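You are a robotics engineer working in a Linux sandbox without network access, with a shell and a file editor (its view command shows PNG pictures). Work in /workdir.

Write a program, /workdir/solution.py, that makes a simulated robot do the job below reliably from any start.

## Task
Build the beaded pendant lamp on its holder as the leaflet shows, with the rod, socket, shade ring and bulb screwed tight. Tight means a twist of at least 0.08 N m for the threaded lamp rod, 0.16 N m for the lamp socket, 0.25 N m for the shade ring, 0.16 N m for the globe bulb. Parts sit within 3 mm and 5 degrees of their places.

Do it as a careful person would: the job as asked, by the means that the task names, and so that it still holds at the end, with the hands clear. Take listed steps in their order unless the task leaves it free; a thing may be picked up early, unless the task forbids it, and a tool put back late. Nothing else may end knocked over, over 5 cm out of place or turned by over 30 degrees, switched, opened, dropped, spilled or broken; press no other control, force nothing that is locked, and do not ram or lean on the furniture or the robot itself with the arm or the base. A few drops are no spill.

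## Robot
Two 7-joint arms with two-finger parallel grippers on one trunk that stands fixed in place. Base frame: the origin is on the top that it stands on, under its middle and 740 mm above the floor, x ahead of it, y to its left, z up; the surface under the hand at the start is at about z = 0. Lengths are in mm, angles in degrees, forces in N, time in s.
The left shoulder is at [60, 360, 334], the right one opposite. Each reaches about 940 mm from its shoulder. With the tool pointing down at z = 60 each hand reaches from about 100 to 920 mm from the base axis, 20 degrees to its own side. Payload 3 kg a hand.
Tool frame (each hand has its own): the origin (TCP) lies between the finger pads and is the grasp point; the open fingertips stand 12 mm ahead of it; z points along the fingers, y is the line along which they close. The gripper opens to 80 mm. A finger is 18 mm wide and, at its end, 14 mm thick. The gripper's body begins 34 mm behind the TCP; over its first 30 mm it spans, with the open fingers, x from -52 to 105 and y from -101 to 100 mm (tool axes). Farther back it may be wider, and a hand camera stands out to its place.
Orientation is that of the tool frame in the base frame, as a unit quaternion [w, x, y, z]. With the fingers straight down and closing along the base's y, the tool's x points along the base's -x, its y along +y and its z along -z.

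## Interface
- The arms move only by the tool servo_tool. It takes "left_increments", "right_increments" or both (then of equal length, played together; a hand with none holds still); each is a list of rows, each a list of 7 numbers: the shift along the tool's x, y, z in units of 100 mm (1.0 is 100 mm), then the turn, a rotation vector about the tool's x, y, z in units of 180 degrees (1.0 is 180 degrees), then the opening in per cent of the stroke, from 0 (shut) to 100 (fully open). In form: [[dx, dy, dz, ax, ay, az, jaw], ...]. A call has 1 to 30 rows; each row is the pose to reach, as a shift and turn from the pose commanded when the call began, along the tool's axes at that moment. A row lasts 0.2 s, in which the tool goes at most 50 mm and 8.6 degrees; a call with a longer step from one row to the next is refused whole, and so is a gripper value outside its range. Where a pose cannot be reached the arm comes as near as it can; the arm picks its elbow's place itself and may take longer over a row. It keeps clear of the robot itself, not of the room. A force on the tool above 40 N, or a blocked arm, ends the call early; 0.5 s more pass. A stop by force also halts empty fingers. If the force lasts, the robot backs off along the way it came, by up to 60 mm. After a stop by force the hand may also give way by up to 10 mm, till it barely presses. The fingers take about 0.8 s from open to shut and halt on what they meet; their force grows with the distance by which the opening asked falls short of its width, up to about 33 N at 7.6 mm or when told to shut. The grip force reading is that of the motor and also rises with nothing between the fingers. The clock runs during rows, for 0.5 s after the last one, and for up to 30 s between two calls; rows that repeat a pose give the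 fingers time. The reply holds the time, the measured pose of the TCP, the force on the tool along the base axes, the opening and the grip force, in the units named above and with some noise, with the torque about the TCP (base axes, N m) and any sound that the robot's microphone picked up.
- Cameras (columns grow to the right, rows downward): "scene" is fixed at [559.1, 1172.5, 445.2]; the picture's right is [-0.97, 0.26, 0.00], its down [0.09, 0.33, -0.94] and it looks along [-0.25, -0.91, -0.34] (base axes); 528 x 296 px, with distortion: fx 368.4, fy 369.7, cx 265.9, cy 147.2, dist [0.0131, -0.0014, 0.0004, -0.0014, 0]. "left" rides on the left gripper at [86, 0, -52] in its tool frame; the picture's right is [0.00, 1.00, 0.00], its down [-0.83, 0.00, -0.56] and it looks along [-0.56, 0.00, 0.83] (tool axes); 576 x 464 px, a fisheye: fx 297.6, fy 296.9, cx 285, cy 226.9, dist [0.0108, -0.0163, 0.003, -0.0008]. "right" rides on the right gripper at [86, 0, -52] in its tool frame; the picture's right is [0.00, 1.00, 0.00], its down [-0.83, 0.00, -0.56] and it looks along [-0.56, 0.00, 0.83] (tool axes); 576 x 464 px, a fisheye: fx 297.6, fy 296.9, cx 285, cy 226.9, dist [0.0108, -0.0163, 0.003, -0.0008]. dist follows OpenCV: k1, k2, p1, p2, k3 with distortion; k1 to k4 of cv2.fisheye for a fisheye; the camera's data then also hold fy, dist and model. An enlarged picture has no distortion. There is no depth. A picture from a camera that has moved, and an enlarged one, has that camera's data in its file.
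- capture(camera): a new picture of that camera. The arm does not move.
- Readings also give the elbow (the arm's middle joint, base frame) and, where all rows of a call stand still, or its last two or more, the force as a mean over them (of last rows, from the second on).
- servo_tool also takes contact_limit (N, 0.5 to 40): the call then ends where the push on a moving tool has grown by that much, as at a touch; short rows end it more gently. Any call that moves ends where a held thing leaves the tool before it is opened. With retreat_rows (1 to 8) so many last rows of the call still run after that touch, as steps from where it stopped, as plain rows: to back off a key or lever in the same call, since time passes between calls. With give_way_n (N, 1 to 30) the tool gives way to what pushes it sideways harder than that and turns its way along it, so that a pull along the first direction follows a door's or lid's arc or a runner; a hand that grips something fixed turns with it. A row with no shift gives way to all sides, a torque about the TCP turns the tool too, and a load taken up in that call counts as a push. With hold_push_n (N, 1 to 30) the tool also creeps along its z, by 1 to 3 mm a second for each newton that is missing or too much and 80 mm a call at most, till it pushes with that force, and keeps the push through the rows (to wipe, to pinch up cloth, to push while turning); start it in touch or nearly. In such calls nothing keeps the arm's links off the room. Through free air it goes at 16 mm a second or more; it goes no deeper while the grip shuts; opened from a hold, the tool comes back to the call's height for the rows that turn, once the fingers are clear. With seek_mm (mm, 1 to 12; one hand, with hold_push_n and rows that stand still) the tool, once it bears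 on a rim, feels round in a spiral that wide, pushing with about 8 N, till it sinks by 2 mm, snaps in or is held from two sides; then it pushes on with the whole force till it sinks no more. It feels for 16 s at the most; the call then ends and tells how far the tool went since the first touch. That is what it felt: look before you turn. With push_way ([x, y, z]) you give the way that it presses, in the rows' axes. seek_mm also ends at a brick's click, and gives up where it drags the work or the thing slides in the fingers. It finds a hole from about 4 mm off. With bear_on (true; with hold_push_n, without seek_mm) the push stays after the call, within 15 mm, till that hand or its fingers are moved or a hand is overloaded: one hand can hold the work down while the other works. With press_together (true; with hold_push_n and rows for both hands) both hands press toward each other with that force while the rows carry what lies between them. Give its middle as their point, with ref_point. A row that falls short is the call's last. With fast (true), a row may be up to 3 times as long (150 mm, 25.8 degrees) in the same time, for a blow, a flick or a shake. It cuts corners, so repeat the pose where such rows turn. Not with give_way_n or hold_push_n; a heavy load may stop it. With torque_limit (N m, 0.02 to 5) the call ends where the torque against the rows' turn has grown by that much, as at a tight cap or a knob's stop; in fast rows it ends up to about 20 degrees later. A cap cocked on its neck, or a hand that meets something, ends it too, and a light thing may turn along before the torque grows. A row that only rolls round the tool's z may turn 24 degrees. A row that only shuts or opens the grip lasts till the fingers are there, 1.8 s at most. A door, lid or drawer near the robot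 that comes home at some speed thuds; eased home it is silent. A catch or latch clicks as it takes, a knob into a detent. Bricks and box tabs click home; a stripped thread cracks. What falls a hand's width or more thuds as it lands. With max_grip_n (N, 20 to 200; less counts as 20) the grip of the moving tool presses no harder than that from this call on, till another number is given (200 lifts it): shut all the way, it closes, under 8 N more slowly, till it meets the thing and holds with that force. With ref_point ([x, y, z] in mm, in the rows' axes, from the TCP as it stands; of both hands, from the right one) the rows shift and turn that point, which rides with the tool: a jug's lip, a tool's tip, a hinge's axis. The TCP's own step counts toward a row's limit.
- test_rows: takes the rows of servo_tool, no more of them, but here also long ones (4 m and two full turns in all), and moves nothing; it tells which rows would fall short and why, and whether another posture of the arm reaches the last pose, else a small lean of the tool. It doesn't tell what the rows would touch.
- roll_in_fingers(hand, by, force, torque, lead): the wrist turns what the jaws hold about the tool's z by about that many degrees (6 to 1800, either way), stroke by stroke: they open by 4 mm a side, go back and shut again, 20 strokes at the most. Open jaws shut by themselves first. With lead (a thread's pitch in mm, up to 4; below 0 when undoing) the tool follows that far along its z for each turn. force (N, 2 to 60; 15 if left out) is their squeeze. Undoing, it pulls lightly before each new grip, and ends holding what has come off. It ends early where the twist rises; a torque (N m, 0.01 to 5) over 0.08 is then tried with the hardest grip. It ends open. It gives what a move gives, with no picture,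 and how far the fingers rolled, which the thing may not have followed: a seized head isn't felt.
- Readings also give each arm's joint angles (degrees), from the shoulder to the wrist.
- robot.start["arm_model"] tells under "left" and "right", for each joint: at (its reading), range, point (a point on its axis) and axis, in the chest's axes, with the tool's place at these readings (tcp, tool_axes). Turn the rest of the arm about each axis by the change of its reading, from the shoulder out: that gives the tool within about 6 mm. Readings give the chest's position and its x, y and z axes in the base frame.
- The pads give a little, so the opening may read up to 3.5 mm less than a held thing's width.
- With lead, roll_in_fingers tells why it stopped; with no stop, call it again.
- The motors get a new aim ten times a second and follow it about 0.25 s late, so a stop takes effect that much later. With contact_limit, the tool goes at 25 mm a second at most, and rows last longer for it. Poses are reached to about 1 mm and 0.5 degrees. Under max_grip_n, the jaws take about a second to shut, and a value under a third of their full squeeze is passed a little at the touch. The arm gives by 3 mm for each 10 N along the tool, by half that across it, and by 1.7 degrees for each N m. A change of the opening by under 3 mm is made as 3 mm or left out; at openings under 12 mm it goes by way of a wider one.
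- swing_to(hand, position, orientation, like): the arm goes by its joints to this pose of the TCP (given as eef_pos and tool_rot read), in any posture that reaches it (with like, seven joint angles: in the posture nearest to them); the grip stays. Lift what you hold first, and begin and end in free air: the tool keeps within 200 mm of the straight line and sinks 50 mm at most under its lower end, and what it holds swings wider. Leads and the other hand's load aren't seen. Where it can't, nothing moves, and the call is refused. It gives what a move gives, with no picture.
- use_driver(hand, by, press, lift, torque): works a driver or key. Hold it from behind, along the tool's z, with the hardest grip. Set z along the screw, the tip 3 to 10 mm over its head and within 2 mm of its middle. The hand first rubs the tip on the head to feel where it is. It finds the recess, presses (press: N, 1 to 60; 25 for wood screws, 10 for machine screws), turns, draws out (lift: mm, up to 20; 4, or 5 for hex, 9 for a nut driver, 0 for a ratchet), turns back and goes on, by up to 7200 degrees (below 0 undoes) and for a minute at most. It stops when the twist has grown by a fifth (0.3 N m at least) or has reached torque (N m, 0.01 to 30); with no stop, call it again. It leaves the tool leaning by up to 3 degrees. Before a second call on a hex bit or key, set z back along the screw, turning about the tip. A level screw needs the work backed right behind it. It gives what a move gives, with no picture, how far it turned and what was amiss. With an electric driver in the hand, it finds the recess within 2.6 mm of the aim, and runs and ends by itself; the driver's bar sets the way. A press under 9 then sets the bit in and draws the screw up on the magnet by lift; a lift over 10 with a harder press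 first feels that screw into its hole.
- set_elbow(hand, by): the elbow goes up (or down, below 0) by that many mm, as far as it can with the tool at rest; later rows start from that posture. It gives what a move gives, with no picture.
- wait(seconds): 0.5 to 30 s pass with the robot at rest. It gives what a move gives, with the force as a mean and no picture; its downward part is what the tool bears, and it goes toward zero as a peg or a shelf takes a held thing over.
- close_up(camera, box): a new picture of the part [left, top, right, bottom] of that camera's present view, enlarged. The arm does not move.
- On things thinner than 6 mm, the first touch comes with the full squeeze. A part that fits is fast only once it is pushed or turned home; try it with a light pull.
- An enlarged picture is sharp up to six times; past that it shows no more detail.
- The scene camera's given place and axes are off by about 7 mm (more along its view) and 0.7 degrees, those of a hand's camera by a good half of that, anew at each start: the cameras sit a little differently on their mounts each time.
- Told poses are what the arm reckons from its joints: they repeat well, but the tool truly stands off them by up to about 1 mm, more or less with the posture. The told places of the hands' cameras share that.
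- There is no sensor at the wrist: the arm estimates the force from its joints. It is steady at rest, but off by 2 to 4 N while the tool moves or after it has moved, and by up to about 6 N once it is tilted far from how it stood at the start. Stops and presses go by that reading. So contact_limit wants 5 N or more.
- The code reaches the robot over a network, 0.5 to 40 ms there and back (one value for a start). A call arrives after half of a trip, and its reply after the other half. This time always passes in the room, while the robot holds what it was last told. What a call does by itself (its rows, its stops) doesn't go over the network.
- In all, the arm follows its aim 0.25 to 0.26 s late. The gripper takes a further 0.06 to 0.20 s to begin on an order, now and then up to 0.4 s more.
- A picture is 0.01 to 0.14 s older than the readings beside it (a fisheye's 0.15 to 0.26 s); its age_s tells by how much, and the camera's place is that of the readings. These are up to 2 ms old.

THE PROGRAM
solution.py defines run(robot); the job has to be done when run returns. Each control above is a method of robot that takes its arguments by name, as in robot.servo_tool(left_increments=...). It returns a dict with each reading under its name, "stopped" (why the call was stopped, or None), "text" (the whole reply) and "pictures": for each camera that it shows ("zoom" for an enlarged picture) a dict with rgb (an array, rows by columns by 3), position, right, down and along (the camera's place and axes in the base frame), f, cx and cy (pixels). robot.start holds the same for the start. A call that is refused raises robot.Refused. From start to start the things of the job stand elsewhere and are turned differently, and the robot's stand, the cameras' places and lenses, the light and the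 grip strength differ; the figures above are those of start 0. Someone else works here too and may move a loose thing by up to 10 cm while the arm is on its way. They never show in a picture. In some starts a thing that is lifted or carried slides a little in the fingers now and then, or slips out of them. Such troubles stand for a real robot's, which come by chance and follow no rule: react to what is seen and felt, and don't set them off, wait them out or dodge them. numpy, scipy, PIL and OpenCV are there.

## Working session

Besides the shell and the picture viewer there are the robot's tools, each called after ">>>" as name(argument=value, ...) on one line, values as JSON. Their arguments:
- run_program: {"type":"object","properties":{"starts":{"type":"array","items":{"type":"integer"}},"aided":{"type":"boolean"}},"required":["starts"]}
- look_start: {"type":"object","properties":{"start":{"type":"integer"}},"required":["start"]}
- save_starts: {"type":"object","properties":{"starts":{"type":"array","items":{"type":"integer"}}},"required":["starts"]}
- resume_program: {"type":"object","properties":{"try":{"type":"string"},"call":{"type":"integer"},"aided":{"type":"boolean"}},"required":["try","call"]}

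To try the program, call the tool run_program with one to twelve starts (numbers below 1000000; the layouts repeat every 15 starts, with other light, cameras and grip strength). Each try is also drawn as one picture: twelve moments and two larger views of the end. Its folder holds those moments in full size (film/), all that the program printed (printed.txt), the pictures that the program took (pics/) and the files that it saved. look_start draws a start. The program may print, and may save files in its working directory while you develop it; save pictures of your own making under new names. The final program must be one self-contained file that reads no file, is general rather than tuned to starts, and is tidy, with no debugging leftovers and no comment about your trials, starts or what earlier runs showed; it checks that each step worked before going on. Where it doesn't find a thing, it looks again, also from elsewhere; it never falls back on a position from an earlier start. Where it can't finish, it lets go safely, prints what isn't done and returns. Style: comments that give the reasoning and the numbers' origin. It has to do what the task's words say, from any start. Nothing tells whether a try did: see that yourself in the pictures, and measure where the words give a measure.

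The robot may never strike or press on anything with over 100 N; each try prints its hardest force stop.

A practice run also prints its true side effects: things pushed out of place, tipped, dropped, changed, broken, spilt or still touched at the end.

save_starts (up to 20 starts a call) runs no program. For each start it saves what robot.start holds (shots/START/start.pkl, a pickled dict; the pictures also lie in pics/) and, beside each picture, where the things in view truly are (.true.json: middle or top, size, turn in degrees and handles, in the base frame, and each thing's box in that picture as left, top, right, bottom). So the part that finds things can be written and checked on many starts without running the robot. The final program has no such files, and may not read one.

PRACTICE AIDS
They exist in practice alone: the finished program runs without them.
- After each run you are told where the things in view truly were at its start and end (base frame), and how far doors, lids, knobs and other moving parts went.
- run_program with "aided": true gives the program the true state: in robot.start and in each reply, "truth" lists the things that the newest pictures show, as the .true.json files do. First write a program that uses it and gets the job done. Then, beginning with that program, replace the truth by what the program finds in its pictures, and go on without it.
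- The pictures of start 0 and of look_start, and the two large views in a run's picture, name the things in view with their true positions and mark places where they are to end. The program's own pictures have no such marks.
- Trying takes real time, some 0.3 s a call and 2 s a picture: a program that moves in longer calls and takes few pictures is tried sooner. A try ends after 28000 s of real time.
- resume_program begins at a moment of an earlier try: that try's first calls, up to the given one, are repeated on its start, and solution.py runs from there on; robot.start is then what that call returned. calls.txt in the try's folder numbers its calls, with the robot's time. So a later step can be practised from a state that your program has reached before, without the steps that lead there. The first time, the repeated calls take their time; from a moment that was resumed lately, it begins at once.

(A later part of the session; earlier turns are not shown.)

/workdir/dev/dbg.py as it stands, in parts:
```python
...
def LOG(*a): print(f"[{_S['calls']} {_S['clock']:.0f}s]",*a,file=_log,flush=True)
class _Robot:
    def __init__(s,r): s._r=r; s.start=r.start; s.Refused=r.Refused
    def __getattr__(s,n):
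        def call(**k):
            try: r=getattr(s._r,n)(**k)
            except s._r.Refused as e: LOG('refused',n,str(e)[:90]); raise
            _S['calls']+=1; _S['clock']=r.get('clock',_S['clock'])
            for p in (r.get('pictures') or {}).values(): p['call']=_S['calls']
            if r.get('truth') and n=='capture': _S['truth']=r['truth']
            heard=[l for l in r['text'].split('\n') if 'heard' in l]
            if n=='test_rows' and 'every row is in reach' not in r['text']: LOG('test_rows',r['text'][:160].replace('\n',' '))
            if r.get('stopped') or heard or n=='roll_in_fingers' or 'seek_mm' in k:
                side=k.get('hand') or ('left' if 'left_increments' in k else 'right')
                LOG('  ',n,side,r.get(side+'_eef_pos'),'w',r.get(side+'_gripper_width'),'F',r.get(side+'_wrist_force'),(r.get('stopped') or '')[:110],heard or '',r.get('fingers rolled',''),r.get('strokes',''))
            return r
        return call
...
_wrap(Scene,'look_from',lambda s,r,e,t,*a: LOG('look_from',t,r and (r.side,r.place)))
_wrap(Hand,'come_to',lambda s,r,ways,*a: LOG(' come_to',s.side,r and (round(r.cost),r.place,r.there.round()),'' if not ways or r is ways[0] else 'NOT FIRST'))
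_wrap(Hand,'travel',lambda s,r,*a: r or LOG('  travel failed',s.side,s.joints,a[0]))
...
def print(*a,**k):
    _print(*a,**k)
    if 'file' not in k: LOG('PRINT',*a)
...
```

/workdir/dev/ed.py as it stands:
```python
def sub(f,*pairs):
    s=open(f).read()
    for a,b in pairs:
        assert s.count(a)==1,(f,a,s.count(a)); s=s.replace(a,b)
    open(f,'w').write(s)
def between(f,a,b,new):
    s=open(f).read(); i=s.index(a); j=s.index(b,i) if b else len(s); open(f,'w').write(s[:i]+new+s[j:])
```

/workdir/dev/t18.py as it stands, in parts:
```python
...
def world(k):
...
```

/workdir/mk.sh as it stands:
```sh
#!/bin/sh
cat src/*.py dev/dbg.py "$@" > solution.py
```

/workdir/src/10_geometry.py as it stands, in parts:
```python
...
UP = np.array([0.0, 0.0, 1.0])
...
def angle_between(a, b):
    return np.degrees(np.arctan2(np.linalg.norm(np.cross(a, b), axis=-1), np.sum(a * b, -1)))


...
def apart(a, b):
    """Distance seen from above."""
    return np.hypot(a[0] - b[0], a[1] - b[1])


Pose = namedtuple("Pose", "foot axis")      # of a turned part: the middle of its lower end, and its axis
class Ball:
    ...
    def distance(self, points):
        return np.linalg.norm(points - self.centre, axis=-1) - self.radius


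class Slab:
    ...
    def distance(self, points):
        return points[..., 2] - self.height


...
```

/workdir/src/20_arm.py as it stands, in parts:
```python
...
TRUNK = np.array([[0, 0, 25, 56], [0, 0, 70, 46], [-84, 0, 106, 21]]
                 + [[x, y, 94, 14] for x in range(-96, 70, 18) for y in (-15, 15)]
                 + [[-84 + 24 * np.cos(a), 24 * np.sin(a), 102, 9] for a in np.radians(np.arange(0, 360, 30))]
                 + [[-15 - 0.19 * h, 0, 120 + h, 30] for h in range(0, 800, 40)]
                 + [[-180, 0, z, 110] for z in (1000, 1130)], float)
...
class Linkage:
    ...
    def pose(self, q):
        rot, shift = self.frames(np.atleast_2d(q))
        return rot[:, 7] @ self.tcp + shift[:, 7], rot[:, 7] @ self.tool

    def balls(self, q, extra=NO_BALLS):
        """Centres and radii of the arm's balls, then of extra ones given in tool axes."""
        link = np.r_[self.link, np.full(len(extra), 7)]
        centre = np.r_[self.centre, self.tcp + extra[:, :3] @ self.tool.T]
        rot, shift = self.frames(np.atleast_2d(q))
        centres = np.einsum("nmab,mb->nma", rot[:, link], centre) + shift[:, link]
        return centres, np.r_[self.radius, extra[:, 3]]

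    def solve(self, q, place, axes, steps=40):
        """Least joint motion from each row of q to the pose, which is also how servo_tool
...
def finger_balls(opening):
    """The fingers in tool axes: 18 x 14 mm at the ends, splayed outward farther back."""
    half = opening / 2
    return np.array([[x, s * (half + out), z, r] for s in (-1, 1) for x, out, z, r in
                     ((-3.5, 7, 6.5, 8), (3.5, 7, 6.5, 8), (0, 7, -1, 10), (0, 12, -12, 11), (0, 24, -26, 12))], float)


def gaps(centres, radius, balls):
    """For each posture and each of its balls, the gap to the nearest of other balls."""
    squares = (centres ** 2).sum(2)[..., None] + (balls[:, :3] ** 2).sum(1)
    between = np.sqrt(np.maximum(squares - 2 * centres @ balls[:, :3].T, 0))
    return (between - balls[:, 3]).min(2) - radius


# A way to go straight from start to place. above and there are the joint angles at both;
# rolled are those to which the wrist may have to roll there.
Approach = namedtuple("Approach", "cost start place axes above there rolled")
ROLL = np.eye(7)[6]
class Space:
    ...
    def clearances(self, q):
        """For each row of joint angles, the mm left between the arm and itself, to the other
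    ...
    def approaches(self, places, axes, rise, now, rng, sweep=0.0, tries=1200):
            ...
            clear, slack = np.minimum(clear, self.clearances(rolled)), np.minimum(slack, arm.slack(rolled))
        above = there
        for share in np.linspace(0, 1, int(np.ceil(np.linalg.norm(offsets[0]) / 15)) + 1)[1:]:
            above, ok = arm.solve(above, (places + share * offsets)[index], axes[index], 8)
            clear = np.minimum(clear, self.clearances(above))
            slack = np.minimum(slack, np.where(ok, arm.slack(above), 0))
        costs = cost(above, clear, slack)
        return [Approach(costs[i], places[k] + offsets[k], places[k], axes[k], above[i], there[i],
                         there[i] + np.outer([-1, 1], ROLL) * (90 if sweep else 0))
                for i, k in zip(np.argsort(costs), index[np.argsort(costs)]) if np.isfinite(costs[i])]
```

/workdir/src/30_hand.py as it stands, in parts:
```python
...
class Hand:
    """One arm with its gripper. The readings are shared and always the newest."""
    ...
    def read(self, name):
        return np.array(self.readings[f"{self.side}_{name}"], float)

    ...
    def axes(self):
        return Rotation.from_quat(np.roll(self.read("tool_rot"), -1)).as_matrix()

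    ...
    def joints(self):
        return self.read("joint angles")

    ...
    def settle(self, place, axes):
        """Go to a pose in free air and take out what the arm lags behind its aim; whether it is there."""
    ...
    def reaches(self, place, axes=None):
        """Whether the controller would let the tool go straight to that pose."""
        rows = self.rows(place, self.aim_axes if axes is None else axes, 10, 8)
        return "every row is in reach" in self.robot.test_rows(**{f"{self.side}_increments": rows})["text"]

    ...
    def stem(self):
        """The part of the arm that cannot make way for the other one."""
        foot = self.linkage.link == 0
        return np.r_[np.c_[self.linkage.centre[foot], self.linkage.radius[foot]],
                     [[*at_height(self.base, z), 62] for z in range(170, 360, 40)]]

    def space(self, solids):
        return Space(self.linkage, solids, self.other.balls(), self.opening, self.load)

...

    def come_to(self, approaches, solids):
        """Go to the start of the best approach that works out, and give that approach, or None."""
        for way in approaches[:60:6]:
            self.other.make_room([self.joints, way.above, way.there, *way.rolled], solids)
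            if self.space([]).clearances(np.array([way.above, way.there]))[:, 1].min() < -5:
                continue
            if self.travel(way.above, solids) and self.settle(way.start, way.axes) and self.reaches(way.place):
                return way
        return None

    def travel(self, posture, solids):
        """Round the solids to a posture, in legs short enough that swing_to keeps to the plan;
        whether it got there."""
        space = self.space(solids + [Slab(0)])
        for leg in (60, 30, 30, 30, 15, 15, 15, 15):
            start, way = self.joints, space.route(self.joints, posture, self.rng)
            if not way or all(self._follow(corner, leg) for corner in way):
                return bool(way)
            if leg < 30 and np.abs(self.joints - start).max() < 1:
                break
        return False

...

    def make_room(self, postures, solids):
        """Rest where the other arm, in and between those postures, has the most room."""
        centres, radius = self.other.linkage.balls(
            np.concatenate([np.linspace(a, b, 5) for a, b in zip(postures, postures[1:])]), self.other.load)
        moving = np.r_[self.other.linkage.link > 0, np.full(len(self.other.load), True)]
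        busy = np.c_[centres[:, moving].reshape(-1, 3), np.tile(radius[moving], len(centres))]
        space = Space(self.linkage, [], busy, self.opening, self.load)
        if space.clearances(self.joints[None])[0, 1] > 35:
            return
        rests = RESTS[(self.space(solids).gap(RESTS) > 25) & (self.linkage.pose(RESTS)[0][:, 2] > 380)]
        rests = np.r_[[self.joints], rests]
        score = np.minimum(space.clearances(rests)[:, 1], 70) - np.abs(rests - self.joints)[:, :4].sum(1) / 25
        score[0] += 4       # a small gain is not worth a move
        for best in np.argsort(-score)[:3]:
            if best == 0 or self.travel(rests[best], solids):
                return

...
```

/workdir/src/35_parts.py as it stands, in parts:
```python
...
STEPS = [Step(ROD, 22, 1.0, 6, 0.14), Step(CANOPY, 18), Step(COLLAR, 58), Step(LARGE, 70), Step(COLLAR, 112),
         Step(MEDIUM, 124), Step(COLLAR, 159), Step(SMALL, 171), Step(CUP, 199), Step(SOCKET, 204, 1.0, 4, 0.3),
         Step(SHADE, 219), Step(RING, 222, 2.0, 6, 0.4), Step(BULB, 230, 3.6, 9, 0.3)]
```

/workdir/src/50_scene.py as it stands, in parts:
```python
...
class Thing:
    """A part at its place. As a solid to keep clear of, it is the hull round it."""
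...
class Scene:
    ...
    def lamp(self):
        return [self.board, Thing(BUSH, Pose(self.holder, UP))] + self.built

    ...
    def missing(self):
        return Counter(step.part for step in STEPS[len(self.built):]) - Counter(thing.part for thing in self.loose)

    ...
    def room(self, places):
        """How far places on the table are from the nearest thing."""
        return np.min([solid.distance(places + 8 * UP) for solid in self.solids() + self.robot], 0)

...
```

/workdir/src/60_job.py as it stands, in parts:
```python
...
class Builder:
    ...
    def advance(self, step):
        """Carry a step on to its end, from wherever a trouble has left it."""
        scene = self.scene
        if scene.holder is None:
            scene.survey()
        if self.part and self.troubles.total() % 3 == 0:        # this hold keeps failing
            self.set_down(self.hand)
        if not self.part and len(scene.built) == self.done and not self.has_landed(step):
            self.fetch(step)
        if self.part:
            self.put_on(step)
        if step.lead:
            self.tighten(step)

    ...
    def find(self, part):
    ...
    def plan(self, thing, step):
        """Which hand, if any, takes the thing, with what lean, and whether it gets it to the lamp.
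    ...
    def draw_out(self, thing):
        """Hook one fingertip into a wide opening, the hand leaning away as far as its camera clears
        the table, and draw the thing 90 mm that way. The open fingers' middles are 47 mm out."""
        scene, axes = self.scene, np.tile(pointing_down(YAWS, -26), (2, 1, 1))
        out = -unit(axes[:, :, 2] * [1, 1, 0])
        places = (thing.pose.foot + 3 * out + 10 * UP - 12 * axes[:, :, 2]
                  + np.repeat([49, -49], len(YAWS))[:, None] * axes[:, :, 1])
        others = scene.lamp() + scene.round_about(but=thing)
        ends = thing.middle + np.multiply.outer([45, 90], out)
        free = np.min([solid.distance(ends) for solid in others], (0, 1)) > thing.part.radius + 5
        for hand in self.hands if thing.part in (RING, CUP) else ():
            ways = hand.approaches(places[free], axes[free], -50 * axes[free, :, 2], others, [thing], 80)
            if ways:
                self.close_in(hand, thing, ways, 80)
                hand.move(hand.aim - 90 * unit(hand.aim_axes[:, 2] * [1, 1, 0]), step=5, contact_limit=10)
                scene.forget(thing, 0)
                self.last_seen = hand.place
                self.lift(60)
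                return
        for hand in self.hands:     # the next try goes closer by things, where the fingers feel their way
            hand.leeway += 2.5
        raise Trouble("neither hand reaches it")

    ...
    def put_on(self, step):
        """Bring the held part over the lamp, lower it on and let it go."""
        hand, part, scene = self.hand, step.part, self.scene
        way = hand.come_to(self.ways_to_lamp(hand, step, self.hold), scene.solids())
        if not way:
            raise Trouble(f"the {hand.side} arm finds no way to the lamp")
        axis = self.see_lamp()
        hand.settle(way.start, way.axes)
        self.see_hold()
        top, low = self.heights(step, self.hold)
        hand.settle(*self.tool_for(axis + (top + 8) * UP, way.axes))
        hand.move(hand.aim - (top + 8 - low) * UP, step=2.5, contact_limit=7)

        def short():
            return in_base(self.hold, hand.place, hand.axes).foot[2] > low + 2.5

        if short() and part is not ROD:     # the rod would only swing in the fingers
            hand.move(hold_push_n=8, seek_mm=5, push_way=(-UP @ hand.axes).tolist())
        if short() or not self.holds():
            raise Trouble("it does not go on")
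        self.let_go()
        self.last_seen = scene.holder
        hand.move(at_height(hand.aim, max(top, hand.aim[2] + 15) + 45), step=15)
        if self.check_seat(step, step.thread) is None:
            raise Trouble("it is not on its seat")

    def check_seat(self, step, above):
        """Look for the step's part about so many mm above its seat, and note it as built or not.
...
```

```bash
cd /workdir && grep -n "come_to right" runs/037_start21/log.txt | awk -F'[][ ]' '$2<490' | tail -2 | cut -c1-200; sed -n '425,447p' runs/037_start21/calls.txt; cat > dev/t21.py <<'E'
import sys; sys.argv=sys.argv[:1]
exec(open('dev/t18.py').read())
np.set_printoptions(precision=0)
b,W=world(6); L,R=b.hands
for q in ([44.7,38.2,31.7,110.5,29.1,44.1,58.7],[43.4,32.2,33.,111.3,30.,48.4,61.1],[41.7,33.8,34.,109.9,32.8,51.3,59.5],[43.,47.,33.,111.,43.,36.,52.],[51.6,47.9,29.5,89.1,-16.4,45.7,-42.5]):
    q=np.array(q); c,r=L.linkage.balls(q,finger_balls(53)); link=np.r_[L.linkage.link,np.full(10,8)]
    g=gaps(c,r,R.stem())[0]; p,a=L.linkage.pose(q)
    print(p[0],a[0][:,0].round(2).tolist(),[(k,round(g[link==k].min())) for k in range(3,9)], 'trunk',[(k,round(gaps(c,r,TRUNK)[0][link==k].min())) for k in range(2,9)])
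b,W=world(3); L,R=b.hands; s=b.scene
for st in STEPS[:4]: s.built.append(Thing(st.part,Pose(s.holder+st.seat*UP,UP)))
q=np.array([77.,44,-9,104,-1,36,117]); q=R.linkage.solve(q,np.array([308.7,218,34.8]),R.linkage.pose(q)[1][0])[0]; c,r=R.linkage.balls(q)
for x in s.lamp()+s.fixed[:1]:
    g=(x.distance(c)-r)[0]; print(getattr(getattr(x,'part',0),'name','box'),[(k,round(g[R.linkage.link==k].min())) for k in range(4,8)])
E
python dev/t21.py
```

```text
115:[372 530s]  come_to right (20, array([304.4, 306.5,  14.8]), array([65., 54.,  5., 84., -7., 42., -9.])) 
117:[384 542s]  come_to right (25, array([270.1,  15.6, 190. ]), array([ 65.,  -6.,  -4., 150.,  -1.,  36.,  -9.])) 
425 585.8 s servo_tool
426 586.8 s wait
427 586.8 s capture
428 586.8 s close_up
429 588.4 s servo_tool
430 589.1 s servo_tool
431 589.8 s servo_tool
432 590.8 s wait
433 590.8 s capture
434 590.8 s close_up
435 591.6 s servo_tool
436 594.1 s servo_tool
437 595.6 s servo_tool
438 597.1 s servo_tool
439 598.1 s wait
440 598.1 s capture
441 598.2 s close_up
442 602.4 s servo_tool
443 604.8 s swing_to
444 605.5 s servo_tool
445 605.5 s test_rows
446 606.6 s swing_to
447 607.3 s servo_tool
[ 145. -246.  102.] [-0.77, -0.12, 0.63] [(3, 436), (4, 351), (5, 88), (6, 124), (7, 38), (8, 42)] trunk [(2, 225), (3, 198), (4, 238), (5, 213), (6, 219), (7, 144), (8, 174)]
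[ 144. -247.  153.] [-0.77, -0.12, 0.63] [(3, 462), (4, 375), (5, 98), (6, 123), (7, 36), (8, 46)] trunk [(2, 226), (3, 200), (4, 235), (5, 210), (6, 231), (7, 164), (8, 187)]
[ 144. -248.  155.] [-0.71, -0.13, 0.69] [(3, 460), (4, 377), (5, 105), (6, 130), (7, 38), (8, 45)] trunk [(2, 225), (3, 206), (4, 245), (5, 224), (6, 242), (7, 166), (8, 188)]
[ 138. -245.   39.] [-0.63, -0.26, 0.73] [(3, 412), (4, 331), (5, 100), (6, 142), (7, 42), (8, 34)] trunk [(2, 222), (3, 209), (4, 248), (5, 188), (6, 167), (7, 124), (8, 168)]
[ 215. -336.  107.] [0.57, 0.8, -0.16] [(3, 384), (4, 308), (5, 44), (6, 76), (7, 38), (8, 58)] trunk [(2, 220), (3, 171), (4, 233), (5, 199), (6, 280), (7, 255), (8, 287)]
box [(4, 423), (5, 169), (6, 137), (7, 36)]
box [(4, 444), (5, 159), (6, 139), (7, 41)]
rod [(4, 278), (5, 14), (6, 15), (7, 28)]
canopy [(4, 382), (5, 97), (6, 78), (7, 17)]
collar [(4, 409), (5, 122), (6, 105), (7, 24)]
large bead [(4, 366), (5, 77), (6, 64), (7, 12)]
box [(4, 189), (5, 99), (6, 73), (7, 13)]
```

```bash
cd /workdir && cat > /tmp/e.py <<'E'
exec(open('dev/ed.py').read())
sub('src/20_arm.py',('''# rolled are those to which the wrist may have to roll there.
Approach = namedtuple("Approach", "cost start place axes above there rolled")''','''# rolled are those to which the wrist may have to roll there; space is what it was planned in.
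Approach = namedtuple("Approach", "cost start place axes above there rolled space")'''),
('(90 if sweep else 0))','(90 if sweep else 0), self)'))
between('src/30_hand.py','    def come_to','    def travel','''    def come_to(self, approaches, solids):
        """Go to the start of the best approach that works out, and give that approach, or None."""
        for enough in (35, 70, 70, 70, 70, 70):
            if not approaches:
                break
            way = approaches[0]
            self.other.make_room([self.joints, way.above, way.there, *way.rolled], solids, enough)
            if (self.space([]).clearances(np.array([way.above, way.there]))[:, 1].min() > -5
                    and self.travel(way.above, solids) and self.settle(way.start, way.axes) and self.reaches(way.place)):
                # The arm picks its elbow's place itself, some degrees off the plan.
                if way.space.clearances(self.linkage.solve(self.joints, way.place, way.axes)[0])[0, 2] > -3:
                    return way
            approaches = [other for other in approaches if np.abs(other.above - way.above).max() > 45
                          or angle_between(other.axes[:, 0], way.axes[:, 0]) > 15]
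        return None

''')
sub('src/30_hand.py',('''    def make_room(self, postures, solids):
        """Rest where the other arm, in and between those postures, has the most room."""''','''    def make_room(self, postures, solids, enough):
        """Unless the other arm, in and between those postures, has enough room, rest where it has most."""'''),
('[0, 1] > 35:','[0, 1] > enough:'))
sub('src/60_job.py',('''        scene = self.scene
        return (self.last_seen is not None and apart(self.last_seen, scene.holder) < 100
                and step.part in scene.missing() and self.check_seat(step, step.thread) is not None)
''','''        scene, last = self.scene, self.last_seen
        return (last is not None and apart(last, scene.holder) < 100 and last[2] > 100
                and step.part in scene.missing() and self.check_seat(step, step.thread) is not None)
'''),('self.last_seen = scene.holder\n','self.last_seen = scene.holder + top * UP if scene.built else hand.place\n'))
sub('src/60_job.py',('self.last_seen = scene.holder + top * UP if scene.built else hand.place\n','self.last_seen = hand.place\n'))
sub('dev/dbg.py',("except s._r.Refused as e: LOG('refused',n,str(e)[:90]); raise","""except s._r.Refused as e:
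                LOG('refused',n,str(e)[:30],k.get('hand'),np.round(k.get('like',0)),_gaps(k.get('hand'),k.get('like'))); raise"""),
("LOG('test_rows',r['text'][:160].replace('\\n',' '))","LOG('test_rows',r['text'][r['text'].find('('):][:70].replace('\\n',' '),_gaps(r['text'].split()[0],None))"),
("class _Robot:","""def _gaps(side,q):
    h=_S.get(side)
    return h and (h.space([]).clearances(np.array([h.joints if q is None else q]))[0].round(),h.joints.round(),h.other.joints.round())
_HI=Hand.__init__
def _hi(s,*a): _HI(s,*a); _S[s.side]=s
Hand.__init__=_hi
class _Robot:"""),
("r.there.round()),","r.there.round(),'off',round(np.abs(s.joints-r.above).max())),"))
E
python /tmp/e.py; ./mk.sh; grep -n "last_seen" src/60_job.py
```

```text
31:        self.last_seen, self.tried, self.troubles = None, Counter(), Counter()
36:            self.last_seen, self.tried, self.troubles = None, Counter(), Counter()
67:        scene, last = self.scene, self.last_seen
76:            self.last_seen = thing.middle
91:            near, spread = (scene.holder, 400) if self.last_seen is None else (at_height(self.last_seen, 0), 120)
92:            scene.search(part, near, spread, fallen=self.last_seen is not None or bool(self.troubles))
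212:                self.last_seen = hand.place
239:                self.last_seen = hand.place
349:        self.last_seen = hand.place
```

```bash
cd /workdir && ls && wc -l src/*.py && cat mk.sh
```

```text
dev
mk.sh
old
pics
runs
shots
solution.py
src
start0
tmp
   87 src/10_geometry.py
  273 src/20_arm.py
  203 src/30_hand.py
  166 src/35_parts.py
  208 src/40_view.py
   43 src/45_holder.py
   82 src/46_fixtures.py
  232 src/50_scene.py
  417 src/60_job.py
 1711 total
#!/bin/sh
cat src/*.py dev/dbg.py "$@" > solution.py
```

```bash
cd /workdir && cat src/60_job.py
```

```text
# ---------------------------------------------------------------- the job

# How the tool may lean against a part's axis, about its closing line. Small leans help near an
# arm's foot; large ones take a part that lies on its side, and stand it up over the lamp.
LEANS = (0, -15, 20, 40, 47, -8, -30, -45, 65, -65, 90)


def in_tool(pose, place, axes):
    return Pose((pose.foot - place) @ axes, pose.axis @ axes)


def in_base(hold, place, axes):
    return Pose(place + axes @ hold.foot, axes @ hold.axis)


class Builder:
    """Puts the lamp together, part by part."""

    def __init__(self, robot):
        self.rng, readings = np.random.default_rng(0), dict(robot.start)
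        self.hands = left, right = [Hand(robot, readings, side, self.rng) for side in ("left", "right")]
        left.other, right.other = right, left
        self.scene = Scene(self.hands, self.rng)
        self.hand = left                # the hand at work
        self.part = self.hold = None    # what it holds, and that part's pose in tool axes
        self.axis = {}                  # for each hand, where it has last seen the lamp's axis
        self.done = 0                   # steps finished
        # Of the step at issue: where its part was last, the ways of taking it so far, and its troubles.
        self.last_seen, self.tried, self.troubles = None, Counter(), Counter()

    def build(self):
        """Work through the steps. One is given up when the same trouble comes a fifth time."""
        for step in STEPS:
            self.last_seen, self.tried, self.troubles = None, Counter(), Counter()
            for hand in self.hands:
                hand.leeway = 0.0
            while True:
                try:
                    self.advance(step)
                    break
                except Trouble as trouble:
                    print(f"{step.part.name}: {trouble}")
                    self.troubles[str(trouble)] += 1
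                    self.back_off()
                    if max(self.troubles.values()) == 5 or self.troubles.total() == 20:
                        return
            self.done += 1

    def advance(self, step):
        """Carry a step on to its end, from wherever a trouble has left it."""
        scene = self.scene
        if scene.holder is None:
            scene.survey()
        if self.part and self.troubles.total() % 3 == 0:        # this hold keeps failing
            self.set_down(self.hand)
        if not self.part and len(scene.built) == self.done and not self.has_landed(step):
            self.fetch(step)
        if self.part:
            self.put_on(step)
        if step.lead:
            self.tighten(step)

    def has_landed(self, step):
        """Whether a part that was lost at the lamp has come down on its seat."""
        scene, last = self.scene, self.last_seen
        return (last is not None and apart(last, scene.holder) < 100 and last[2] > 100
                and step.part in scene.missing() and self.check_seat(step, step.thread) is not None)

    def fetch(self, step):
        """Get the step's part into a hand that can put it on. On the way it may have to be drawn
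        out from under something, stood up or set down for the other hand."""
        for _ in range(4):
            thing = self.find(step.part)
            self.last_seen = thing.middle
            hand, lean, direct = self.plan(thing, step)
            if not hand:
                self.draw_out(thing)
                continue
            self.tried[hand, lean] += 1
            self.pick(hand, thing, lean)
            if direct:
                return
            self.set_down(hand.other)
        raise Trouble("neither hand gets it to the lamp")

    def find(self, part):
        scene = self.scene
        if part in scene.missing():     # moved or dropped parts come to rest within about 120 mm
            near, spread = (scene.holder, 400) if self.last_seen is None else (at_height(self.last_seen, 0), 120)
            scene.search(part, near, spread, fallen=self.last_seen is not None or bool(self.troubles))
        things = [thing for thing in scene.loose if thing.part is part]
        if not things:
            raise Trouble("it is nowhere to be seen")
        return max(things, key=lambda thing: (round(abs(thing.pose.axis[2]), 1), -apart(thing.middle, scene.holder)))

    # ---- planning

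    def grips(self, thing, lean):
        """The tool's places and axes for taking a thing with level jaws, from above."""
        part, (foot, axis) = thing.part, thing.pose
        # Round a standing part, the grips include those along the board's edges.
        x, y, _ = axis if abs(axis[2]) < 0.999 else self.scene.board.axes[:, 0]
        axes = turn_onto(UP, axis) @ pointing_down(YAWS + np.degrees(np.arctan2(y, x)), lean)
        axes = axes[(np.abs(axes[:, 2, 1]) < 0.16) & (axes[:, 2, 2] < -0.4)]
        places = foot + axis * part.grip - axes[:, :, 1] * part.wall
        # The fingertips (12 mm ahead, 18 mm wide) and the body's corner stay clear of what it rests on.
        tips, body = np.abs(axes[:, 2]) @ [9, 0, 12], axes[:, 2] @ [54, 0, 35]
        lowest = foot[2] - part.resting(foot, axis, 0).foot[2] + np.maximum(tips + 1.5, body + 3.5)
        raised = places + np.maximum(lowest - places[:, 2], 0)[:, None] * UP
        holds = raised[:, 2] - tips < places[:, 2] - 1
        return raised[holds], axes[holds]

    def ways_to_take(self, hand, thing, lean, sweep=0.0):
        """Ways down to a grip. Where room is short, the way is too, and the pads go 4 mm off centre."""
        scene, (places, axes) = self.scene, self.grips(thing, lean)
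        solids, work = scene.round_about(but=thing), scene.lamp() if thing in scene.built else [thing]
        solids += [] if thing in scene.built else scene.lamp()
        opening = thing.part.width + 16
        ways = hand.approaches(places, axes, 60, solids, work, opening, sweep=sweep)
        if not ways or ways[0].cost > 60:
            aside = 4 * np.cross(axes[:, :, 1], UP) * (not sweep and thing.part is not ROD)
            ways += hand.approaches(np.r_[places, places + aside, places - aside], np.tile(axes, (3, 1, 1)), 35,
                                    solids, work, opening, sweep=sweep)
        return sorted(ways, key=lambda way: way.cost)

    def ways_to_put(self, hand, part, hold, foot, rise, solids, work):
        """Ways to lower a held part upright till its foot is at that place."""
        axes = turn(UP, YAWS) @ turn_onto(DOWN @ hold.axis, UP) @ DOWN
        return hand.approaches(foot - axes @ hold.foot, axes, rise, solids, work, part.width + 10, part.balls(hold))

    def heights(self, step, hold):
        """The lamp's top, and how low the held part's foot is taken: to just over its seat or the
        start of its thread, or till the rod, passing between the fingers, is 8 mm short of the palm."""
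        top = max([thing.pose.foot[2] + thing.part.height for thing in self.scene.built], default=BUSH.height)
        return top, max(step.seat + step.thread + 1.5, top - 26 + hold.foot @ hold.axis)

    def ways_to_lamp(self, hand, step, hold):
        top, low = self.heights(step, hold)
        return self.ways_to_put(hand, step.part, hold, self.scene.holder + low * UP, top + 25 - low,
                                self.scene.round_about(), self.scene.lamp())

    def plan(self, thing, step):
        """Which hand, if any, takes the thing, with what lean, and whether it gets it to the lamp.
        A way that has been tried for this step counts as worse, so that another gets its turn."""
        options = []
        for lean in LEANS:
            for hand in self.hands:
                for take in self.ways_to_take(hand, thing, lean)[:1]:
                    put = self.ways_to_lamp(hand, step, in_tool(thing.pose, take.place, take.axes))
                    cost = take.cost + abs(lean) / 3 + apart(take.place, hand.base) / 60 + 12 * self.tried[hand, lean]
                    options += [(cost + put[0].cost, hand, lean, True)] if put else []
                    options.append((cost + 90, hand, lean, False))
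            if options and min(option[0] for option in options) < 75:
                break
        return min(options, key=lambda option: option[0], default=(0, None, 0, False))[1:]

    # ---- taking and setting down

    def close_in(self, hand, thing, ways, opening):
        """Go over a thing, look at it again and bring the open fingers down by it. Gives its pose."""
        self.hand, part, scene = hand, thing.part, self.scene
        hand.move(opening=opening)
        way = hand.come_to(ways, scene.solids())
        if not way:
            raise Trouble(f"the {hand.side} arm finds no way to it")
        shape = Among(part, scene.built[:self.done] if thing in scene.built else [])
        spread = (8, 0.5, 1.5) if part is ROD else resting_spread(thing.pose)
        score, pose = sight(hand.look_at(part, thing.pose, 12), shape, thing.pose, 12, spread)
        if score < SURE - 0.1:
            scene.forget(thing, 0)
            raise Trouble("it is no longer where it was")
        turned = turn_onto(thing.pose.axis, pose.axis) if angle_between(thing.pose.axis, pose.axis) > 1.5 else np.eye(3)
        was, now = (p.foot + p.axis * part.grip for p in (thing.pose, pose))
        place, axes = at_height(now + turned @ (way.place - was), way.place[2]), turned @ way.axes
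        hand.settle(place + way.start - way.place, axes)
        if hand.move(place, step=5, contact_limit=10) and hand.place[2] > place[2] + 2.5:
            hand.move(place + way.start - way.place, step=10)
            scene.forget(thing, 170)        # a neighbour may have been moved here
            raise Trouble("the fingers met something on their way down")
        return pose

    def pick(self, hand, thing, lean):
        part = thing.part
        pose = self.close_in(hand, thing, self.ways_to_take(hand, thing, lean), part.width + 16)
        self.scene.forget(thing, 0)
        hand.move(opening=0, dwell=2)
        if abs(hand.width - part.width) > min(4, 0.7 * part.width):
            raise Trouble(f"the jaws shut to {hand.width} mm, which is not its width")
        hold = in_tool(pose, hand.place, hand.axes)
        hold.foot[1] += part.wall - (hold.foot + hold.axis * part.grip)[1]      # the jaws have centred it
        self.part, self.hold, hand.load = part, hold, part.balls(hold)
        self.lift(60)

    def draw_out(self, thing):
        """Hook one fingertip into a wide opening, the hand leaning away as far as its camera clears
        the table, and draw the thing 90 mm that way. The open fingers' middles are 47 mm out."""
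        scene, axes = self.scene, np.tile(pointing_down(YAWS, -26), (2, 1, 1))
        out = -unit(axes[:, :, 2] * [1, 1, 0])
        places = (thing.pose.foot + 3 * out + 10 * UP - 12 * axes[:, :, 2]
                  + np.repeat([49, -49], len(YAWS))[:, None] * axes[:, :, 1])
        others = scene.lamp() + scene.round_about(but=thing)
        ends = thing.middle + np.multiply.outer([45, 90], out)
        free = np.min([solid.distance(ends) for solid in others], (0, 1)) > thing.part.radius + 5
        for hand in self.hands if thing.part in (RING, CUP) else ():
            ways = hand.approaches(places[free], axes[free], -50 * axes[free, :, 2], others, [thing], 80)
            if ways:
                self.close_in(hand, thing, ways, 80)
                hand.move(hand.aim - 90 * unit(hand.aim_axes[:, 2] * [1, 1, 0]), step=5, contact_limit=10)
                scene.forget(thing, 0)
                self.last_seen = hand.place
                self.lift(60)
                return
        for hand in self.hands:     # the next try goes closer by things, where the fingers feel their way
            hand.leeway += 2.5
        raise Trouble("neither hand reaches it")

    def lift(self, by):
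        """Straight up by that much, or as far as the arm gets."""
        hand = self.hand
        for rise in (by, by * 0.6, by * 0.3):
            if hand.reaches(hand.aim + rise * UP):
                hand.move(hand.aim + rise * UP, step=15)
                return

    def holds(self):
        return self.part is not None and self.hand.width > self.part.width - min(5, 0.7 * self.part.width)

    def let_go(self):
        self.hand.move(opening=self.part.width + 10, dwell=3)
        self.part, self.hand.load = None, NO_BALLS

    def back_off(self):
        """After trouble: note a part as lost if it is, and get the hand out of the way."""
        hand = self.hand
        if not self.holds():
            if self.part:
                self.last_seen = hand.place
            self.part, hand.load = None, NO_BALLS
            hand.move(opening=max(hand.width + 10, hand.opening), dwell=3)
        try:
            self.lift(60)
        except Trouble:
            self.back_off()

    def set_down(self, taker):
        """Stand the held part on a free spot where the taker gets at it, or in its hole."""
        hand, part, scene, options = self.hand, self.part, self.scene, []
        for spot in [scene.holes[part].foot] if part in scene.holes else scene.free_spots(part):
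            thing = Thing(part, Pose(spot, UP))
            put = self.ways_to_put(hand, part, self.hold, spot + 0.5 * UP, 50, scene.lamp() + scene.round_about(), [])
            take = put and self.ways_to_take(taker, thing, 0)
            if put:
                options.append((put[0].cost + (take[0].cost if take else 200), put, thing))
                if options[-1][0] < 50:
                    break
        _, put, thing = min(options, key=lambda option: option[0], default=(0, [], None))
        way = hand.come_to(put, scene.solids())
        if not way:
            raise Trouble("there is no place to set it down")
        self.see_hold()
        hand.move(*self.tool_for(thing.pose.foot + 12 * UP, way.axes))
        hand.move(hand.aim - 12 * UP, step=3, contact_limit=6)
        self.let_go()
        scene.loose.append(thing)
        self.lift(60)

    def see_hold(self):
        """Measure how the part lies in the fingers, where it may have slid or swung."""
        hand, part = self.hand, self.part
        pose = in_base(self.hold, hand.place, hand.axes)
        view = hand.look_at(part, pose, 8)
        if not self.holds():
            raise Trouble("it has left the fingers")
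        spread = (3, 3, 2)
        score, found = sight(view, part, pose, 6, spread)
        if score < 0.55:
            for swing in turn(hand.axes[:, 1], np.array([-24, -16, -10, -6, -3, 3, 6, 10, 16, 24])):
                swung = Pose(hand.place + swing @ (pose.foot - hand.place), swing @ pose.axis)
                other = sight(view, part, swung, 8, spread)
                if other[0] > score + 0.06:
                    score, found = other
        if score < 0.35:
            raise Trouble("it isn't clear how it lies in the fingers")
        if part is ROD:     # its far end needs a close-up of its own
            top, spread = found.foot + found.axis * part.grip, (3, 1, 0.3)
            found = Pose(found.foot + found.axis * (part.grip - (hand.place - found.foot) @ found.axis) * 0.5, found.axis)
            view = hand.look_at(Nut.SHAFT, found, 5)
            nut = max((Nut(yaw) for yaw in range(0, 60, 4)), key=lambda nut: shifted(view, nut, found, 5, spread)[0])
            score, end = sight(view, nut, found, 5, spread)
            if score > SURE:
                found = Pose(end.foot, unit(top - end.foot))
        self.hold = in_tool(found, hand.place, hand.axes)
        hand.load = part.balls(self.hold)

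    def tool_for(self, foot, axes):
        """The tool's pose, near those axes, that has the held part upright with its foot there.
        A tilt under 1.5 degrees of a short part is within what the camera can tell."""
        axis = axes @ self.hold.axis
        if self.part is ROD or angle_between(axis, UP) > 1.5:
            axes = turn_onto(axis, UP) @ axes
        return foot - axes @ self.hold.foot, axes

    # ---- on the lamp

    def see_lamp(self):
        """Where the lamp's axis is by this arm's reckoning. The hand steps aside till its camera is
        right over the lamp, so that an error in height does not count."""
        hand, built = self.hand, self.scene.built
        seats = {thing.part: thing.pose.foot[2] for thing in built}
        shape, seat = (SOCKET, seats[SOCKET]) if SOCKET in seats else (TIP, seats[ROD]) if built else (BUSH, 0)
        pose = Pose(self.axis.get(hand, self.scene.holder) + seat * UP, UP)
        aside = at_height(pose.foot - hand.aim - hand.aim_axes @ LENS, 0)
        aside *= max(1, (self.part.radius + 25) / np.linalg.norm(aside))
        space = hand.space(self.scene.solids())
        for share in (1, 0.7, 0.4):
            place = hand.aim + share * aside
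            posture, ok = hand.linkage.solve(hand.joints, place, hand.aim_axes)
            if ok[0] and space.gap(posture)[0] > 3 and hand.reaches(place):
                hand.move(place)
                break
        score, found = sight(hand.look_at(shape, pose, 6) if shape is not TIP else
                             hand.enlarge(hand.look(), pose.foot + ROD.height * UP, 20), shape, pose, 4, (3, 0.5, 0.1))
        self.axis[hand] = at_height(found.foot if score > SURE else pose.foot, 0)
        return self.axis[hand]

    def put_on(self, step):
        """Bring the held part over the lamp, lower it on and let it go."""
        hand, part, scene = self.hand, step.part, self.scene
        way = hand.come_to(self.ways_to_lamp(hand, step, self.hold), scene.solids())
        if not way:
            raise Trouble(f"the {hand.side} arm finds no way to the lamp")
        axis = self.see_lamp()
        hand.settle(way.start, way.axes)
        self.see_hold()
        top, low = self.heights(step, self.hold)
        hand.settle(*self.tool_for(axis + (top + 8) * UP, way.axes))
        hand.move(hand.aim - (top + 8 - low) * UP, step=2.5, contact_limit=7)

        def short():
            return in_base(self.hold, hand.place, hand.axes).foot[2] > low + 2.5

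        if short() and part is not ROD:     # the rod would only swing in the fingers
            hand.move(hold_push_n=8, seek_mm=5, push_way=(-UP @ hand.axes).tolist())
        if short() or not self.holds():
            raise Trouble("it does not go on")
        self.let_go()
        self.last_seen = hand.place
        hand.move(at_height(hand.aim, max(top, hand.aim[2] + 15) + 45), step=15)
        if self.check_seat(step, step.thread) is None:
            raise Trouble("it is not on its seat")

    def check_seat(self, step, above):
        """Look for the step's part about so many mm above its seat, and note it as built or not.
        Gives how far above it is, or None. If the view from here leaves doubt, a camera goes round."""
        scene, part = self.scene, step.part
        del scene.built[self.done:]
        pose = Pose(self.axis.get(self.hand, scene.holder) + (step.seat + above) * UP, UP)
        thing, hand = Thing(part, pose), self.hand
        for yaws in (None, YAWS[:18], YAWS[18:]):
            if yaws is not None:        # from 50 degrees up, a camera still sees the shade's floor
                eyes = thing.middle + 230 * turn(UP, yaws) @ turn([0, 1, 0], 40) @ UP
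                hand = scene.look_from(eyes, thing.middle, YAWS[::3], scene.solids() + [thing])
            if hand:
                score, found = sight(hand.look_at(part, pose, 8), Among(part, scene.built), pose, 5, (1, 3, 0.5))
                if score > SURE and found.foot[2] < step.seat + step.thread + 4:
                    scene.built.append(thing)
                    return found.foot[2] - step.seat
        return None

    def tighten(self, step):
        """Take the newest part along its axis and screw it down till the twist has risen."""
        thing = self.scene.built[-1]
        for sweep in (85, 50, 30):
            choice = [(hand, self.ways_to_take(hand, thing, 0, sweep)) for hand in self.hands]
            choice = [(hand, ways) for hand, ways in choice if ways]
            if choice:
                break
        else:
            raise Trouble("neither hand has room to turn it")
        hand, ways = min(choice, key=lambda pair: pair[1][0].cost - 10 * (pair[0] is self.hand) + 12 * self.tried[pair[0]])
        self.tried[hand] += 1
        self.close_in(hand, thing, ways, step.part.width + 16)
        expected, rolled = 360 * step.thread / step.lead, 0
        for _ in range(30):
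            # Past the thread's end the pads are slipping, so the twist asked for comes down.
            torque = step.torque * (1 if rolled < 1.2 * expected else 0.75)
            stopped = hand.order("roll_in_fingers", hand=hand.side, by=1800, force=20, torque=torque, lead=step.lead)
            more = abs(hand.readings["fingers rolled"])
            rolled += more
            if stopped and (more < 30 or rolled > 0.85 * expected) or rolled > 1.5 * expected + 1000:
                break
        hand.take_stock()
        hand.opening = hand.width
        self.lift(60)
        above = self.check_seat(step, 0)
        if above is None or above > 0.6 * step.thread or "twist" not in stopped:
            self.check_seat(step, step.thread if above is None else above)
            raise Trouble(f"it is not screwed tight ({stopped or 'the twist has not risen'})")

    def finish(self):
        """Let go of what is still held, and take the hands clear."""
        try:
            if self.holds():
                self.set_down(self.hand)
            self.lift(80)
        except Trouble as trouble:
            print(trouble)


def run(robot):
    builder = Builder(robot)
    builder.build()
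    builder.finish()
    left = [step.part.name for step in STEPS[builder.done:]]
    print("Not done: " + ", ".join(left) if left else "The lamp is built.")
```

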